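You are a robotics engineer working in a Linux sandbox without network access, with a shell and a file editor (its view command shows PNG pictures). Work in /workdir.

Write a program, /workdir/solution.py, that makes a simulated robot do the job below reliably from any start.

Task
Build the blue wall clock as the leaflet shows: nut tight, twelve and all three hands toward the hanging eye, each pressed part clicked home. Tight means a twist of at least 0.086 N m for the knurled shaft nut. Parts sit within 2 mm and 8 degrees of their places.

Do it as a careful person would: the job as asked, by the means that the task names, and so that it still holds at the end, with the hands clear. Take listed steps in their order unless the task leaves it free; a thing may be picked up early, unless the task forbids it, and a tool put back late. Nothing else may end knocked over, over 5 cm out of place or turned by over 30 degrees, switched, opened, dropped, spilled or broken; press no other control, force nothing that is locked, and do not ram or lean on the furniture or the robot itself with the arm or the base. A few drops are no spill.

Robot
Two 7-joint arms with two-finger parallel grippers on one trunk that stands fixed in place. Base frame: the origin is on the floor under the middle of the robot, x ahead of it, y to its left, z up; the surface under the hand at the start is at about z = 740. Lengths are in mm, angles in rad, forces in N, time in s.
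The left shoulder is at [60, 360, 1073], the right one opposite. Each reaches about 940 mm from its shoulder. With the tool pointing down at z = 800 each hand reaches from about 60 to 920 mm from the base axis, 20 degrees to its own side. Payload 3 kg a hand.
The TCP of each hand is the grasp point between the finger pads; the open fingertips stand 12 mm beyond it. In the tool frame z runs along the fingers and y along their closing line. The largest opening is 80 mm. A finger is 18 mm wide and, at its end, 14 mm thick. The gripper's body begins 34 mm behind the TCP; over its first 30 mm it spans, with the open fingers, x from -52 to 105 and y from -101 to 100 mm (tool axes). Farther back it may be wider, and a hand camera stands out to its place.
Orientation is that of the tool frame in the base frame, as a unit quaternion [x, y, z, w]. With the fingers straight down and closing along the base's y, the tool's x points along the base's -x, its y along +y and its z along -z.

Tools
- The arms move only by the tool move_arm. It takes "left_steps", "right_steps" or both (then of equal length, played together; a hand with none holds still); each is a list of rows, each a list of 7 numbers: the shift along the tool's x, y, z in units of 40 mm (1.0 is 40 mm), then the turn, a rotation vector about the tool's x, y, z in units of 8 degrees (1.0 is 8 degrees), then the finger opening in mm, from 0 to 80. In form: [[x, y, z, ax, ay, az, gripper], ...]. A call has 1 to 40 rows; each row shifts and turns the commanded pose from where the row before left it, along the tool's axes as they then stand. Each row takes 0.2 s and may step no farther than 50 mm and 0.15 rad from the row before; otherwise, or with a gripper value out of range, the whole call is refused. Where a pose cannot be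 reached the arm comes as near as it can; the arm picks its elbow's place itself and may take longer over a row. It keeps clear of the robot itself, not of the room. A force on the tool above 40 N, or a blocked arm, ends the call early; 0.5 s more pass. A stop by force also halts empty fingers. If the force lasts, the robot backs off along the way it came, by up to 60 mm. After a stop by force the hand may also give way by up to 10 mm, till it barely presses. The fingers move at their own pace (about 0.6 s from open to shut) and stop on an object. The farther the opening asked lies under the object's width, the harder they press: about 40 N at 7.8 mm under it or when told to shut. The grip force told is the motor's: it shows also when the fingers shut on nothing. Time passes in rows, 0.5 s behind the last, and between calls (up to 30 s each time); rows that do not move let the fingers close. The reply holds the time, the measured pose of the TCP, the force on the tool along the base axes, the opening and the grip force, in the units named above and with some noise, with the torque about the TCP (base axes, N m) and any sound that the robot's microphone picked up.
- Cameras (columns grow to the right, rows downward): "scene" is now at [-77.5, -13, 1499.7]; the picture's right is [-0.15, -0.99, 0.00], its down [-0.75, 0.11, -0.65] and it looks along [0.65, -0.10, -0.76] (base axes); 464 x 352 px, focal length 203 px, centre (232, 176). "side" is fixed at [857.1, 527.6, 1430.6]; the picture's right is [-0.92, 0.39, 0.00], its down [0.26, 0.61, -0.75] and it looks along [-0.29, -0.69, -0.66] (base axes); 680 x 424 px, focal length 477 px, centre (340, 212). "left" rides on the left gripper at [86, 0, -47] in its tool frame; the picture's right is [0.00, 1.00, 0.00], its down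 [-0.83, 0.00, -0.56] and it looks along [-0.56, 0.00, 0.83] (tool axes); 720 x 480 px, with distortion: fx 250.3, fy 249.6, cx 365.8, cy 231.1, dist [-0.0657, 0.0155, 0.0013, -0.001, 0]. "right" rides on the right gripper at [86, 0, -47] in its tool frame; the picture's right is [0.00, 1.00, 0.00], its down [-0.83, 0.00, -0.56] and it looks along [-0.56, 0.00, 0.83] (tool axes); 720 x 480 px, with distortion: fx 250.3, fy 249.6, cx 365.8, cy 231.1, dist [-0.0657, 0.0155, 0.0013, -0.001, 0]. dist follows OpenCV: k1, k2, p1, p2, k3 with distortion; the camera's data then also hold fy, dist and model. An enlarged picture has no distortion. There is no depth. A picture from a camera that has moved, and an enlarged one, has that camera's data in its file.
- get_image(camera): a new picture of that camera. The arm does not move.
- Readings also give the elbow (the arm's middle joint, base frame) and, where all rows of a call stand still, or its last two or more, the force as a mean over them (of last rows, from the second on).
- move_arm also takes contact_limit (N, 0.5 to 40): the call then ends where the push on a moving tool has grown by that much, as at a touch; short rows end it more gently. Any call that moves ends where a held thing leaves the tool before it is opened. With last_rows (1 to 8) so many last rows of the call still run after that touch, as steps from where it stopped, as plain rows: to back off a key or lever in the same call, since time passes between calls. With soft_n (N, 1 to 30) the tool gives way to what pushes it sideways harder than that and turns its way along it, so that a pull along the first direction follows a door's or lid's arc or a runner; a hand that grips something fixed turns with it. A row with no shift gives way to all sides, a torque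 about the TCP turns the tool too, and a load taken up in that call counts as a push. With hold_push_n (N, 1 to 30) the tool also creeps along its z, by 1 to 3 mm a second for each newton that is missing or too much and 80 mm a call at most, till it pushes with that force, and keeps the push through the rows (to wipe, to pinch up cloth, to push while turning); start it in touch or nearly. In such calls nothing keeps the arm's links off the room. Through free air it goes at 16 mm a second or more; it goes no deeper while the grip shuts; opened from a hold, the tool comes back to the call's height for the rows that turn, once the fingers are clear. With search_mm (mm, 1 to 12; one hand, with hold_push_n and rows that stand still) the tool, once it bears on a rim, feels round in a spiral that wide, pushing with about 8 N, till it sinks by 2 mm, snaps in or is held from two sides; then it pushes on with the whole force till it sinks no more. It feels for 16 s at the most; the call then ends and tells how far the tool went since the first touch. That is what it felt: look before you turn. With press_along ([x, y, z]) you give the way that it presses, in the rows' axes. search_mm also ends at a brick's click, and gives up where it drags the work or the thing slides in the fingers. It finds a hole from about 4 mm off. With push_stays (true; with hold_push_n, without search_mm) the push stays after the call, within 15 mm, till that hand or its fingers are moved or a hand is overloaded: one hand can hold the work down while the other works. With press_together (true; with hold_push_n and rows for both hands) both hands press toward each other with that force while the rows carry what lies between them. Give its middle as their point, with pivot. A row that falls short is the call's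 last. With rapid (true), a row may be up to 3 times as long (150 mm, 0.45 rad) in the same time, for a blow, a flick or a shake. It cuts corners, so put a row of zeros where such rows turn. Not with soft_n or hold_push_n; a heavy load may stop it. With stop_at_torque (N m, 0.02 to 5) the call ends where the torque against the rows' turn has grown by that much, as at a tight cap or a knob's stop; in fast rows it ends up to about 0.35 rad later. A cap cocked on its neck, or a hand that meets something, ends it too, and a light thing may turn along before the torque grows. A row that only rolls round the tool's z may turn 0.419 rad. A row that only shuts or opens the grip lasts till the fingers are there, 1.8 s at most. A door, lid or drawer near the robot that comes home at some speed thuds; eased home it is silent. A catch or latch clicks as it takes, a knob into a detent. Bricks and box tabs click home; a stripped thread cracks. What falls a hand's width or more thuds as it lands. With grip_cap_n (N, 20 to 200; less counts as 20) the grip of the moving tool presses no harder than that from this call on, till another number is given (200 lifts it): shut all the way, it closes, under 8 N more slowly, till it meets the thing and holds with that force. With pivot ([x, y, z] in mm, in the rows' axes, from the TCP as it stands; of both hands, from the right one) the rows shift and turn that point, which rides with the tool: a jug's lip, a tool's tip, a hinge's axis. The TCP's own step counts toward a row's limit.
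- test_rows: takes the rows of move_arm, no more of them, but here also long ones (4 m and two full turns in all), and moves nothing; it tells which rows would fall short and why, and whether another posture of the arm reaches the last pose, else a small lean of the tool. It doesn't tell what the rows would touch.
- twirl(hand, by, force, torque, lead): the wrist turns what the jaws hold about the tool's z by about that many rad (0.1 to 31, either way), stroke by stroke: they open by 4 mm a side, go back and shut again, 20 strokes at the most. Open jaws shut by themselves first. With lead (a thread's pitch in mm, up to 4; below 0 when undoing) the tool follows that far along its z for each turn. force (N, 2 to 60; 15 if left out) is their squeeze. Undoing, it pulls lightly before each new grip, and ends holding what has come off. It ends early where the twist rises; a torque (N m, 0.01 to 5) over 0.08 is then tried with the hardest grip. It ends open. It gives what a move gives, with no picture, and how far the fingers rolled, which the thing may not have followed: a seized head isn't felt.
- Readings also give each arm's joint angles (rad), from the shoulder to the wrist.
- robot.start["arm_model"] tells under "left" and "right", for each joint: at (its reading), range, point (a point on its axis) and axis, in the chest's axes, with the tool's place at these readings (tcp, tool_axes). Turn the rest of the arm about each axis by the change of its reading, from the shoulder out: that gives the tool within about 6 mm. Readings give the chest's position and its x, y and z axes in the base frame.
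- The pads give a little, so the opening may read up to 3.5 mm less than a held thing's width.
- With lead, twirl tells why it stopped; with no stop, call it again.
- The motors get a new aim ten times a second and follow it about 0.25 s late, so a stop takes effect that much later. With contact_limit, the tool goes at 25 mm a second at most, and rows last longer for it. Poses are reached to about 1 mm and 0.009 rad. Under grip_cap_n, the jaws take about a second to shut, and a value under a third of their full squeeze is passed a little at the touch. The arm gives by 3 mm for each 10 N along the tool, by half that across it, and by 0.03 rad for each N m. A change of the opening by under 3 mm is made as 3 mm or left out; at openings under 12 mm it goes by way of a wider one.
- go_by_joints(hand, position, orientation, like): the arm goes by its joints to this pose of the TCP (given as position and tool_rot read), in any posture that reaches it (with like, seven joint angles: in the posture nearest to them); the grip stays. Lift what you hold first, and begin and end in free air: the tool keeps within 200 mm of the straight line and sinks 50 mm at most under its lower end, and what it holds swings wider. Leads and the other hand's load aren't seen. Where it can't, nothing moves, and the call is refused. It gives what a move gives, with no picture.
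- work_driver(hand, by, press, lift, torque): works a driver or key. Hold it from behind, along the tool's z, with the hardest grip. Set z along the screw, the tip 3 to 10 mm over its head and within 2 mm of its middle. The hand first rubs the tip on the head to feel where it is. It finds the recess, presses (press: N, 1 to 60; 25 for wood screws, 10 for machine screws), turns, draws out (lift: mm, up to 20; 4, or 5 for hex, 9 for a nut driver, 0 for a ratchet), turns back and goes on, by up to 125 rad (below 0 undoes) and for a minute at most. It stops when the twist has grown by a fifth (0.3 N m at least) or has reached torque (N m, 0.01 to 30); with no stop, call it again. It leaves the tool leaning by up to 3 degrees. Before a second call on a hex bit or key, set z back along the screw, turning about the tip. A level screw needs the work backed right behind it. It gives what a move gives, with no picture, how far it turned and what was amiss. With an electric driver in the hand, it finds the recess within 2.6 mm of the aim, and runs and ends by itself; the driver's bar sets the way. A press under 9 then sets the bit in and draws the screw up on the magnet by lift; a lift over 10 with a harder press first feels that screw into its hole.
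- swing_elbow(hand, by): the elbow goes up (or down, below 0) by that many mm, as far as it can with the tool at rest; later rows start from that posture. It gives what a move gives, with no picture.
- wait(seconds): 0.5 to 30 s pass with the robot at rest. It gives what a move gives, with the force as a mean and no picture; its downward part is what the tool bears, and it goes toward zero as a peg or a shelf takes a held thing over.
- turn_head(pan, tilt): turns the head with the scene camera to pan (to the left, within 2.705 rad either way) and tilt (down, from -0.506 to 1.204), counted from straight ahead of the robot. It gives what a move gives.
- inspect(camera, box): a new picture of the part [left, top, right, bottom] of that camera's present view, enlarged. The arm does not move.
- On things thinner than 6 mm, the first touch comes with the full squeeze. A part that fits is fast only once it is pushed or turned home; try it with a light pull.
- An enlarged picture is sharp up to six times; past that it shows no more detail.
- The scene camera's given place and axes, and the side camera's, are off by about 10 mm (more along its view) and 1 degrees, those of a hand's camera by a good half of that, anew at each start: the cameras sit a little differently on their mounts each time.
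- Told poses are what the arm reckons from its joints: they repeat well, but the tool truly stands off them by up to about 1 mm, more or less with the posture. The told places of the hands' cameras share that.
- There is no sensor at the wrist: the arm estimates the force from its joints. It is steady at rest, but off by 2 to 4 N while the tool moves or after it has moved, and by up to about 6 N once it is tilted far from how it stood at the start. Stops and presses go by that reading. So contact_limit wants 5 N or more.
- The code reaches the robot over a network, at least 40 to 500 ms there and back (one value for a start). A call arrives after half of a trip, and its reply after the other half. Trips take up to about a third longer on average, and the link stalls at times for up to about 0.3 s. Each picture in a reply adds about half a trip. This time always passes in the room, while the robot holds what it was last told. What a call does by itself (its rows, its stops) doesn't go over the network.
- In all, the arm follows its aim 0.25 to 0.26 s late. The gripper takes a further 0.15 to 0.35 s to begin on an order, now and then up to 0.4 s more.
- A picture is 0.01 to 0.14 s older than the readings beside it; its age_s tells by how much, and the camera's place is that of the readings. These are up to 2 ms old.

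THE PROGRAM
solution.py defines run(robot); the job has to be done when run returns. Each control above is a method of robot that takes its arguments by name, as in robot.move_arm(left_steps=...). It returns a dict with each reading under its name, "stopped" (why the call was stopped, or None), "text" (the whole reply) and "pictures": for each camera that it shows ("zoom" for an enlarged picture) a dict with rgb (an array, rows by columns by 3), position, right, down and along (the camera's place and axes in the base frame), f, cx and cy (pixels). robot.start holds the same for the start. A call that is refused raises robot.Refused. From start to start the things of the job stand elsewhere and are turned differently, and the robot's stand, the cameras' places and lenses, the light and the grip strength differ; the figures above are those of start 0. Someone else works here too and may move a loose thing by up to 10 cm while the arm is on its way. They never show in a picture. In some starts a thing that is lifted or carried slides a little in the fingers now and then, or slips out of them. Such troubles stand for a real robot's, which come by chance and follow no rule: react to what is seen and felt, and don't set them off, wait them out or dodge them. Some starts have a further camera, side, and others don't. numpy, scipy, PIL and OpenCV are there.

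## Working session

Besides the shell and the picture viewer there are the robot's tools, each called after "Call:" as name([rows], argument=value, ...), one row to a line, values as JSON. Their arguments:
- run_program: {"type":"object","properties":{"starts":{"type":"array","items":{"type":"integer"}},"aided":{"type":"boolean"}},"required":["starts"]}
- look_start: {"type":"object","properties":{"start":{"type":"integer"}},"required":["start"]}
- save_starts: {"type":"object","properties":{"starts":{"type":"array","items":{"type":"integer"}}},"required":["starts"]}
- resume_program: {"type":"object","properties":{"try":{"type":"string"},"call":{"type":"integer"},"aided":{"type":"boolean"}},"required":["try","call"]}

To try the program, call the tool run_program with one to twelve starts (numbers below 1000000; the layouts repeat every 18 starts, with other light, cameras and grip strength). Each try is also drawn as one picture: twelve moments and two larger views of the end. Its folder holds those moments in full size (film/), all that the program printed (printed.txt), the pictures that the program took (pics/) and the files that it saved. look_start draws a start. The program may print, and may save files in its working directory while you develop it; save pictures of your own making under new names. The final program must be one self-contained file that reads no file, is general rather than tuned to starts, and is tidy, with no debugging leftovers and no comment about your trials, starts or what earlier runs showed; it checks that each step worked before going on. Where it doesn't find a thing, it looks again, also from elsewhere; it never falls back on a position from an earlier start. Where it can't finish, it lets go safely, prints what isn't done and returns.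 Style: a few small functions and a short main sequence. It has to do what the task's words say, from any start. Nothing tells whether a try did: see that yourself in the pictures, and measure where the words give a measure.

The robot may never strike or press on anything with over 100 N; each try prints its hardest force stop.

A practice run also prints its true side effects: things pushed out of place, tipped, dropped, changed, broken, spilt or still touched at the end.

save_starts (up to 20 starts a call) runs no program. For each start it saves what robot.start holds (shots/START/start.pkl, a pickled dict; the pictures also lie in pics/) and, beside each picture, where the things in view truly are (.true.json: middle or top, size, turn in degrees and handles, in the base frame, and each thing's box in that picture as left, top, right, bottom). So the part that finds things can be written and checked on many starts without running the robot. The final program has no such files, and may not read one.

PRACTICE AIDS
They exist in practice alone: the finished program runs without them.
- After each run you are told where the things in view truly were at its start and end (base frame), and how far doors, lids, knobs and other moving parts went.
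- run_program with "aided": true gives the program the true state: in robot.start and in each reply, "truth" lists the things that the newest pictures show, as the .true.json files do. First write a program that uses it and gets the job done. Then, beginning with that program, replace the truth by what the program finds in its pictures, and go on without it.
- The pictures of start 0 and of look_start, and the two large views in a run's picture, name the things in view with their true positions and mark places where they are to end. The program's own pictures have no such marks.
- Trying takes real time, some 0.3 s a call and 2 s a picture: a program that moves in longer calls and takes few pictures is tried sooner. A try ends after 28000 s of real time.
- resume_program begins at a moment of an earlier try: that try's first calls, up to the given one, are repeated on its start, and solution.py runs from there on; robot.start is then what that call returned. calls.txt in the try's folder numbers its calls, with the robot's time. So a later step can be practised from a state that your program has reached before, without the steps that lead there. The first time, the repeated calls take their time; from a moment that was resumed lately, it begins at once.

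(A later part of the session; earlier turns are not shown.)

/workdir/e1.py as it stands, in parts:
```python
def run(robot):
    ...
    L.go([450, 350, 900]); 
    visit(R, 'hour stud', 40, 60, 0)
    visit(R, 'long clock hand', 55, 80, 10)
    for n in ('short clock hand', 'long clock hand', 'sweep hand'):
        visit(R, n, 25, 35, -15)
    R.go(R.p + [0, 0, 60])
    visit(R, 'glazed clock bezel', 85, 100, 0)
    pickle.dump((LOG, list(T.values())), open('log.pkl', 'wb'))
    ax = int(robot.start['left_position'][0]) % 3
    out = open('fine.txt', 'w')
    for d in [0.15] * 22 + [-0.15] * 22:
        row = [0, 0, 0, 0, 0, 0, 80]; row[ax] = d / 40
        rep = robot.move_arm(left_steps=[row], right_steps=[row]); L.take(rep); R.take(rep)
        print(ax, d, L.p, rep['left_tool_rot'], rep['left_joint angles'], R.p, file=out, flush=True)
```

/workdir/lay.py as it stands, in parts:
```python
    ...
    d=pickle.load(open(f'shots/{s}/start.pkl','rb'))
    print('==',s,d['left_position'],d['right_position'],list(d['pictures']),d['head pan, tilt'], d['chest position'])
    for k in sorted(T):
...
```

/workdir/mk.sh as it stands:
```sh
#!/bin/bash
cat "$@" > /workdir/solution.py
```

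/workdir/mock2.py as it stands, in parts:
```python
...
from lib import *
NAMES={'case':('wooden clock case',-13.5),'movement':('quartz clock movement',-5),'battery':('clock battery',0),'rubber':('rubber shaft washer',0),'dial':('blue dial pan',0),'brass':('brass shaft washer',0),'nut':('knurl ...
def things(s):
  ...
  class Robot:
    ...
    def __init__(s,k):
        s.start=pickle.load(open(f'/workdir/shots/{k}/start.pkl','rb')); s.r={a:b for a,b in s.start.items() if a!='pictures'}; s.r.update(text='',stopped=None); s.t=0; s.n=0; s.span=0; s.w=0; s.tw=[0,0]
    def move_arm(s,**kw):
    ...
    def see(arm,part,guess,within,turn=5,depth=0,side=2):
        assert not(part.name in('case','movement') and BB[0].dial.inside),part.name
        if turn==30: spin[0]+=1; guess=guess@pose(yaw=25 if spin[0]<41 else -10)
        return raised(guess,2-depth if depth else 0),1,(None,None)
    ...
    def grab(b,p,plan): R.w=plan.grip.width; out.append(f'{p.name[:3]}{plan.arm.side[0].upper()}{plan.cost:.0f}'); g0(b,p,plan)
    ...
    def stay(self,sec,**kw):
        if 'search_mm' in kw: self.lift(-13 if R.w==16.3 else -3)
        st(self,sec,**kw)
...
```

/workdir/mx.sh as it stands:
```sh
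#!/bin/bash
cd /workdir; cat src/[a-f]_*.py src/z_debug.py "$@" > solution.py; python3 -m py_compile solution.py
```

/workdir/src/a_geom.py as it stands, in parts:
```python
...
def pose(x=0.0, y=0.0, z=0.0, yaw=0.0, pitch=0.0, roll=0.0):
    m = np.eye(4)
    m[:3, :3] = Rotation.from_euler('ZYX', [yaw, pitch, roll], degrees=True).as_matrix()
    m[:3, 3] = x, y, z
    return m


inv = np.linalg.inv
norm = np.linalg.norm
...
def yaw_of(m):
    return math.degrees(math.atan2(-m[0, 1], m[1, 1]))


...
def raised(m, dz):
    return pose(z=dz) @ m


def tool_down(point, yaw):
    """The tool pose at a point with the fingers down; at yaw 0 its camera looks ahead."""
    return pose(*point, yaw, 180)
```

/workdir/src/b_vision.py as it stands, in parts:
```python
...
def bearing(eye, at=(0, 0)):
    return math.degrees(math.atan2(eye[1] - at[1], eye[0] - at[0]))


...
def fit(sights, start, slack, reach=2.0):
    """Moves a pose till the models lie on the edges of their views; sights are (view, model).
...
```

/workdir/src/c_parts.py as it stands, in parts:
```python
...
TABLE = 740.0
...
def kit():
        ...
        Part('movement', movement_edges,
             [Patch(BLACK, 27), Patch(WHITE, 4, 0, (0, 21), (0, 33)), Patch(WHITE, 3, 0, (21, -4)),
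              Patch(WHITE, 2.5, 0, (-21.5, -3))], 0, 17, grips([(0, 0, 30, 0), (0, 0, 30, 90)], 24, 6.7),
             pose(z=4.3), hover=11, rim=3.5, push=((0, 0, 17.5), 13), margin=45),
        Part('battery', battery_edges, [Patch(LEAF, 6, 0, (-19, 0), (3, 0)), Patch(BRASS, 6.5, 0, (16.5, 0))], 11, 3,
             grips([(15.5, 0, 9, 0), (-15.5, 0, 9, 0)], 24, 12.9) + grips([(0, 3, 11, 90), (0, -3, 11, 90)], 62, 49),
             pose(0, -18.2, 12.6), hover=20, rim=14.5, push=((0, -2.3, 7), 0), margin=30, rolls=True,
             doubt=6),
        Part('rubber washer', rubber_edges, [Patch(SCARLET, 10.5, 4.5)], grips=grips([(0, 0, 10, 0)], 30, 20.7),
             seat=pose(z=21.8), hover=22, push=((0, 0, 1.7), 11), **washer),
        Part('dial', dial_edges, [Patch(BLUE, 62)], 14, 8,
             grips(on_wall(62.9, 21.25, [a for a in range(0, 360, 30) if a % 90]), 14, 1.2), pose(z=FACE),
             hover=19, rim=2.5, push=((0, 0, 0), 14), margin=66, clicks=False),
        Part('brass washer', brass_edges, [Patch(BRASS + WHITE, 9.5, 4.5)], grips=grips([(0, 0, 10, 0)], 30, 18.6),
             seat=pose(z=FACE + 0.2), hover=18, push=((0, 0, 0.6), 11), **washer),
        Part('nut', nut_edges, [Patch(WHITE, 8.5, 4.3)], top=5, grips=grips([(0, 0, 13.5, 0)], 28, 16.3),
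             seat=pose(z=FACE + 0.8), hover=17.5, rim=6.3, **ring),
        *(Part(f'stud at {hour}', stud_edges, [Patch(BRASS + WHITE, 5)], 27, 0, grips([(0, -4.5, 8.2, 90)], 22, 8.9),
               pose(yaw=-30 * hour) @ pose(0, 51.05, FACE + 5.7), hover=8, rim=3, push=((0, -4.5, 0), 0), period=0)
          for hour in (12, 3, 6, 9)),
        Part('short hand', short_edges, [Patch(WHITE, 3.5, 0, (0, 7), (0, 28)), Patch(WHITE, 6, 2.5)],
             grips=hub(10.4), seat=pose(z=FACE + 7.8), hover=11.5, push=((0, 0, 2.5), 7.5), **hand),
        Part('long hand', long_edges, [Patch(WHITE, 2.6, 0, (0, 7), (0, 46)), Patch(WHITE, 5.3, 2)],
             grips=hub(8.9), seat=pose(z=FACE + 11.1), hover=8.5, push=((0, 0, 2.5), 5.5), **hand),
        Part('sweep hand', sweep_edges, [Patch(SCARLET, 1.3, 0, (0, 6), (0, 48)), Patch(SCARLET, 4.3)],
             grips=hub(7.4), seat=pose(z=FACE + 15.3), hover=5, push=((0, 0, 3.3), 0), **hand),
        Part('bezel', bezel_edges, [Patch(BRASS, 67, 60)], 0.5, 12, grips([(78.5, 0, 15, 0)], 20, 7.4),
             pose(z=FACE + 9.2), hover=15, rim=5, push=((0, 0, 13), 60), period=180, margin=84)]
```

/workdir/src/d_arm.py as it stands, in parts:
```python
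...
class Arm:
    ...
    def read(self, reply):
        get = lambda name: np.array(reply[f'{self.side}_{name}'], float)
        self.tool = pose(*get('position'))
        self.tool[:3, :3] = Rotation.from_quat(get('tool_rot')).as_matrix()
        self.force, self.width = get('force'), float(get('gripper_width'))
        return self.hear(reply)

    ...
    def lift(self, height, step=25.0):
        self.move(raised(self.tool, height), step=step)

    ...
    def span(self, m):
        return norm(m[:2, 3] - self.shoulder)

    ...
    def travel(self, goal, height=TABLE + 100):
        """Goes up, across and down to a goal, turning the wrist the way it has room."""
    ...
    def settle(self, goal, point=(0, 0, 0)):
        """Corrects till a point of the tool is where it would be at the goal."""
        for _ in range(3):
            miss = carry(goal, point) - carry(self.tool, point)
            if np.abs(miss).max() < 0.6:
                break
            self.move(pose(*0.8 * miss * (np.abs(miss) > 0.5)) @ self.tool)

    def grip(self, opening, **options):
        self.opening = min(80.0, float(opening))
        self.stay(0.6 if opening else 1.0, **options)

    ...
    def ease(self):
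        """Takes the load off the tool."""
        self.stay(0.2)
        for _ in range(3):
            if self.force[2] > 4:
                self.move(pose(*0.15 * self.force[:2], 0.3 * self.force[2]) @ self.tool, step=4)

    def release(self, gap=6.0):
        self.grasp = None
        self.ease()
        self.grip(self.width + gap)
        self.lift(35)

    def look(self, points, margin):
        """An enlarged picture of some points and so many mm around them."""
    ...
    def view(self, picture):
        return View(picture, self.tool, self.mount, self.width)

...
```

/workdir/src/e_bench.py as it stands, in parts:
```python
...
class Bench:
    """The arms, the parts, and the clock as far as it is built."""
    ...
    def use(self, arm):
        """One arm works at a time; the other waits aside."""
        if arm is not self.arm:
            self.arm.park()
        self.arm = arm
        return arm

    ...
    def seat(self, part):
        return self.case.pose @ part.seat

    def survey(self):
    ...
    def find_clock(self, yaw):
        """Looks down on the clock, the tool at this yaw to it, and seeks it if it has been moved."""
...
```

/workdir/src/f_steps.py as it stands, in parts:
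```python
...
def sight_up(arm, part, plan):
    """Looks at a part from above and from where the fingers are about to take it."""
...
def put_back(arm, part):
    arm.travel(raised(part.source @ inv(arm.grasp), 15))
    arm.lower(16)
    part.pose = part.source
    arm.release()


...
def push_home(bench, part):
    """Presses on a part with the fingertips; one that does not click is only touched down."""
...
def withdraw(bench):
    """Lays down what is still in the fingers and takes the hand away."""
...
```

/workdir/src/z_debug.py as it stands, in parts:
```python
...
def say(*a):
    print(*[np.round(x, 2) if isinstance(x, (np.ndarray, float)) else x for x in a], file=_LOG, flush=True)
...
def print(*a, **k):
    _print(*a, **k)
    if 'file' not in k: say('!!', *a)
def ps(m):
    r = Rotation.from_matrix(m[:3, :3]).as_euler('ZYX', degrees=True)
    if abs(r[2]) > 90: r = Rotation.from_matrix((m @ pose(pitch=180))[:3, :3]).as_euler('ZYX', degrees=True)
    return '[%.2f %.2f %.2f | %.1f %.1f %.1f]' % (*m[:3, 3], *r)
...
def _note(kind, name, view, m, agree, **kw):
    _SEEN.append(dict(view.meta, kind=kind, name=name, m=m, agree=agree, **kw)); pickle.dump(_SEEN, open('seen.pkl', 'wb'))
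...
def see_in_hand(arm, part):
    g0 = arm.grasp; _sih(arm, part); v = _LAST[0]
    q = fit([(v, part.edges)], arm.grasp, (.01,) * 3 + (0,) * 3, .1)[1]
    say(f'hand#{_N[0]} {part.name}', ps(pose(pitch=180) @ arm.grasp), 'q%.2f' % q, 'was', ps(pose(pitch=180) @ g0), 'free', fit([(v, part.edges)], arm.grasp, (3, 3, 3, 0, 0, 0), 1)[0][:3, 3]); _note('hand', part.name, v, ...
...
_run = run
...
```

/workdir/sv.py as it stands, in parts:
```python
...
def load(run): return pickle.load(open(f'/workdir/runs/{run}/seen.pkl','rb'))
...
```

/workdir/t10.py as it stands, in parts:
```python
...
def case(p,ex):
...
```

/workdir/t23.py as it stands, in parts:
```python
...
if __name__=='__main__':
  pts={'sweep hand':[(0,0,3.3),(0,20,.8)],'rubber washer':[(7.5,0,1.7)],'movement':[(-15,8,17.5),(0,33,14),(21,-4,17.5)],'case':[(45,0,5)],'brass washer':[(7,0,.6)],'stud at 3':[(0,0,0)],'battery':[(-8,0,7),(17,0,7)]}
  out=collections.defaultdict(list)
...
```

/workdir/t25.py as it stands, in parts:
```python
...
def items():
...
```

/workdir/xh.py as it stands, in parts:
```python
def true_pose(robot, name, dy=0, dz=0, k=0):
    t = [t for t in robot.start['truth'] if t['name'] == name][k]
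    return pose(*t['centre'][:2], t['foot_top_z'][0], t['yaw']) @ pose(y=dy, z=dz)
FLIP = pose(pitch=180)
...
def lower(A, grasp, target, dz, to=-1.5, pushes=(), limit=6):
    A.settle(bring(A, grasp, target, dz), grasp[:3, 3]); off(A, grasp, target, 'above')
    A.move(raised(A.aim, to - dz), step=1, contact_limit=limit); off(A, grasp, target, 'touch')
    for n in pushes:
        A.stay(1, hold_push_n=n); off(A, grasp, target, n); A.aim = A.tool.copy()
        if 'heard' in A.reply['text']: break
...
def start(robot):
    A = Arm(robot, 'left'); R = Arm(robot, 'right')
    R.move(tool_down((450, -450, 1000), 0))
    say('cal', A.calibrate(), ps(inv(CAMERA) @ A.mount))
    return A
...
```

```bash
cd /workdir; cat > y3.py <<'E'

def which(robot):
    for k in range(18):
        s = pickle.load(open(f'/workdir/shots/{k}/start.pkl', 'rb'))
        if np.allclose(s['left_position'], robot.start['left_position'], atol=.3) and np.allclose(s['right_position'], robot.start['right_position'], atol=.3): return k

_fa = fasten
_pulled = []
def fasten(bench, part):
    _fa(bench, part)
    say('SOUNDS', part.name, part.sounds)
    if part.name.startswith('stud') and part.sounds[-1:] == ['pop'] and not _pulled:
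        _pulled.append(1); arm = bench.arm
        goal = min((bench.seat(part) @ g.pose for g in part.grips), key=arm.effort)
        arm.opening = 22.0
        bench.find_clock(yaw_of(goal) - yaw_of(bench.case.pose))
        goal = min((bench.seat(part) @ g.pose for g in part.grips), key=arm.effort)
        arm.travel(raised(goal, 20), 0); arm.settle(raised(goal, 10)); arm.lower(10); arm.grip(0); arm.stay(.6)
        for k in range(2):
            m, q, s = see(arm, bench.dial, bench.seat(bench.dial), 3)
            m, q = fit([s], m, (3, 3, 5, 5, 5, 2), 3); say('PULL', k, ps(m), q, arm.sounds)
            if k == 0: arm.lift(7, step=1)
        arm.lower(8, 1); arm.release()
        push_home(bench, part)

TRUE = {'case':'wooden clock case','movement':'quartz clock movement','battery':'clock battery','rubber':'rubber shaft washer','dial':'blue dial pan','brass':'brass shaft washer','nut':'knurled shaft nut','stud':'hour stud','short':'short clock hand','long':'long clock hand','sweep':'sweep hand','bezel':'glazed clock bezel'}
DATA = []
def truths(arm, part, near):
    T = [t for t in arm.robot.last.get('truth', []) if t['name'] == TRUE[part.name.split()[0]]]
    return T
def snap(arm, part, tag, points, margin):
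    v = arm.view(arm.look(points, margin)); _note(tag, part.name, v, np.eye(4), 0); return v
def drops(robot, k):
    rng = np.random.default_rng(k)
    bench = Bench(robot); bench.survey()
    P = {p.name: p for p in bench.parts}; seen_studs = []
    order = ['brass washer', 'rubber washer', 'nut', 'stud at 12', 'stud at 3', 'short hand', 'stud at 6', 'long hand', 'stud at 9', 'sweep hand', 'bezel']
    for name in order:
        part = P[name]
        try:
            plan = bench.plan(part, bench.case.pose); grab(bench, part, plan); arm = plan.arm
            part.source = part.pose
            arm.lift(9, step=3)
            f = max(0, rng.uniform(-.4, .8))
            if f: arm.lift(35)
            way = np.r_[(bench.case.pose[:2, 3] - arm.tool[:2, 3]) * f, 0]
            n = max(1, int(np.ceil(norm(way) / 40))); step = way / n + [0, 0, (25 if not f else 25 / n)]
            row = [*(step @ arm.tool[:3, :3] / 40), 0, 0, 0]; w = arm.width + 6
            arm.grasp = None
            rows = [row + [0]] * (n - 1) + [row + [w]] + [[v / 2 for v in row] + [w]] * 2 + [[0] * 6 + [w]] * 2
            arm.opening = w
            arm.read(robot.move_arm(**{arm.side + '_steps': [[float(v) for v in r] for r in rows]}))
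            near = arm.tool[:3, 3] * [1, 1, 0] + [0, 0, 750]
            arm.travel(arm.near(tool_down((*near[:2], TABLE + 270), 0) @ pose(pitch=15), 640))
            snap(arm, part, 'd_wide', [near], 130); c130 = _N[0]
            snap(arm, part, 'd_wider', [near], 330)
            robot.get_image(camera=arm.side); _N[0] += 0
            T = truths(arm, part, near)
            if 'stud' in name:
                T = [t for t in T if all(norm(np.array(t['centre'][:2]) - p[:2]) > 8 for p in seen_studs + [o.pose[:3, 3] for o in bench.parts if 'stud' in o.name and o is not part and not o.inside])]
            say('DROP', name, 'f %.2f' % f, 'from', near[:2], [{a: b for a, b in t.items() if a not in ('box', 'name', 'size')} for t in T])
            part.inside = True
            if not T: continue
            t = T[0]; c = np.array(t['centre'], float); rec = dict(name=name, truth=t, near=near, calls=[c130, c130 + 1])
            if 'stud' in name: seen_studs.append(c)
            snap(arm, part, 'd_zoom', [c], part.size + 12); rec['calls'].append(_N[0])
            if arm.span(pose(*c)) < 780 and c[2] > 735:
                for yaw in (0, 70):
                    arm.travel(arm.near(raised(tool_down(c, yaw + bearing(c, arm.shoulder)), 62 + .4 * part.size) @ pose(x=-60)))
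                    snap(arm, part, 'd_over', [c], part.size + 10); rec['calls'].append(_N[0])
            DATA.append(rec); pickle.dump(DATA, open('drops.pkl', 'wb'))
            if name in ('brass washer', 'rubber washer', 'nut', 'long hand', 'sweep hand', 'short hand') and t['tilt'] < 6:
                dy = {'long hand': -23.5, 'sweep hand': -19, 'short hand': -15}.get(name, 0)
                part.pose = pose(*c[:2], t['foot_top_z'][0], t['yaw']) @ pose(y=dy); part.inside = False; part.doubt = 0
                for attempt in range(3):
                    try:
                        plan = bench.plan(part, bench.case.pose); arm = bench.use(plan.arm)
                        arm.opening = float(plan.grip.opening); part.pose = sight_up(arm, part, plan)
                        goal = part.pose @ plan.grip.pose
                        arm.settle(raised(goal, 13)); arm.lower(arm.tool[2, 3] - goal[2, 3] + 2, 1.5, 6)
                        arm.stay(.6, hold_push_n=(5, 10, 16)[attempt])
                        arm.grip(0, grip_cap_n=part.squeeze); arm.stay(.6); w0 = arm.width
                        g = inv(arm.tool) @ part.pose
                        arm.ease(); arm.lift(9, step=3); arm.lift(30)
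                        say('PINCH', name, attempt, 'width', w0, arm.width, 'tips over foot %.2f' % (g[2, 3] - 12))
                        if arm.width > .6 * plan.grip.width:
                            arm.grasp, arm.held_width = g, arm.width; see_in_hand(arm, part)
                            arm.travel(raised(part.source @ inv(arm.grasp), 15)); see_in_hand(arm, part)
                            put_back(arm, part); break
                        arm.grip(30)
                    except Trouble as e:
                        say('pinch trouble', e); arm.grasp = None; arm.release()
                part.inside = True
        except (Trouble, Stuck) as e:
            say('drop trouble', name, e); bench.arm.grasp = None; bench.arm.release()
    withdraw(bench)

def main(robot):
    k = which(robot); say('START', k)
    drops(robot, k) if k in (1, 3, 7, 8, 9) else _run(robot)
E
sed -i 's/if turn==30: spin\[0\]+=1; guess=guess@pose(yaw=25 if spin\[0\]<41 else -10)/if turn==40: spin[0]+=1; guess=guess@pose(yaw=35 if spin[0]<31 else -10)/' mock2.py; ./mk.sh src/[a-f]_*.py; python3 mock2.py 0 12 14; ./mx.sh y3.py; python3 - <<'E'
import pickle
s=pickle.load(open('/workdir/shots/0/start.pkl','rb')); print(s.keys())
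import numpy as np
P=[pickle.load(open(f'/workdir/shots/{k}/start.pkl','rb')) for k in range(18)]
print(np.array([p['left_position']+p['right_position'] for p in P]))
E
grep -n "truth" x1.py xh.py | head
```

```text
The clock is built.
0 411s 262 calls span 775 cpu 0 movR92 batR59 rubR81 diaL57 braR88 nutR78 DRAG[-40, -20] diaR51 stuR63 stuR51 stuR52 stuR61 shoR53 lonR53 sweR53 bezR61
The clock is built.
12 400s 250 calls span 746 cpu 0 movL53 batR76 rubL58 diaL39 braL50 nutL49 stuL49 stuL49 stuL49 stuL49 shoL57 lonL58 sweR58 bezR57
The clock is built.
14 387s 247 calls span 775 cpu 0 movL62 batL73 rubL54 diaL43 braL54 nutL52 stuL51 stuL53 stuL51 stuL54 shoL57 lonL58 sweL59 bezL88
dict_keys(['stopped', 'text', 'time', 'left_position', 'left_tool_rot', 'left_force', 'left_moment', 'left_gripper_width', 'left_gripper_force', 'left_joint angles', 'left_elbow', 'right_position', 'right_tool_rot', 'right_force', 'right_moment', 'right_gripper_width', 'right_gripper_force', 'right_joint angles', 'right_elbow', 'chest position', 'chest axes', 'head pan, tilt', 'pictures', 'arm_model'])
[[ 511.8  132.4 1026.6  496.3 -311.3 1067.9]
 [ 599.   279.3 1010.4  651.4 -204.8 1019.2]
 [ 407.   355.9 1014.8  550.1  -16.1  999.6]
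 [ 512.4  172.3 1035.9  488.3 -317.3  987.8]
 [ 559.4  162.  1013.8  500.  -199.8 1028.2]
 [ 477.4  280.4 1010.9  585.1 -170.1 1071.9]
 [ 509.8  365.6 1002.4  610.4 -174.8  977.5]
 [ 580.3  239.4 1040.   627.2 -197.4 1037.8]
 [ 387.   384.2 1022.7  673.6 -126.3 1048.2]
 [ 561.   279.1 1044.6  606.3 -226.4 1048.9]
 [ 575.5  329.5 1051.1  644.3 -217.3 1040.5]
 [ 549.3  274.4 1044.6  543.6 -228.1 1061.8]
 [ 537.9  393.6 1006.9  494.6 -140.2 1040.7]
 [ 570.9  367.6 1043.1  588.6 -111.4 1045.4]
 [ 475.8  353.9 1035.9  551.8 -147.9  979.6]
 [ 570.   161.7  978.5  563.7 -271.4 1080.2]
 [ 485.1  366.6 1004.5  522.4  -90.8 1049.8]
 [ 527.9  373.5 1015.4  603.5 -184.7  991.8]]
x1.py:3:    t = [t for t in robot.start['truth'] if t['name'] == name][k]
x1.py:49:    t = [t for t in robot.start['truth'] if t['name'] == 'clock battery'][0]
xh.py:3:    t = [t for t in robot.start['truth'] if t['name'] == name][k]
xh.py:48:    robot.start = dict(robot.wait(seconds=.5), pictures=pickle.load(open(f'/workdir/shots/{layout}/start.pkl', 'rb'))['pictures'], truth=S['truth'])
xh.py:73:    say('TRUTH', [(t['name'][:12], t['centre'], t['yaw'], t['tilt'], t['foot_top_z']) for t in rep.get('truth', []) if any(n in t['name'] for n in name.split())])
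```

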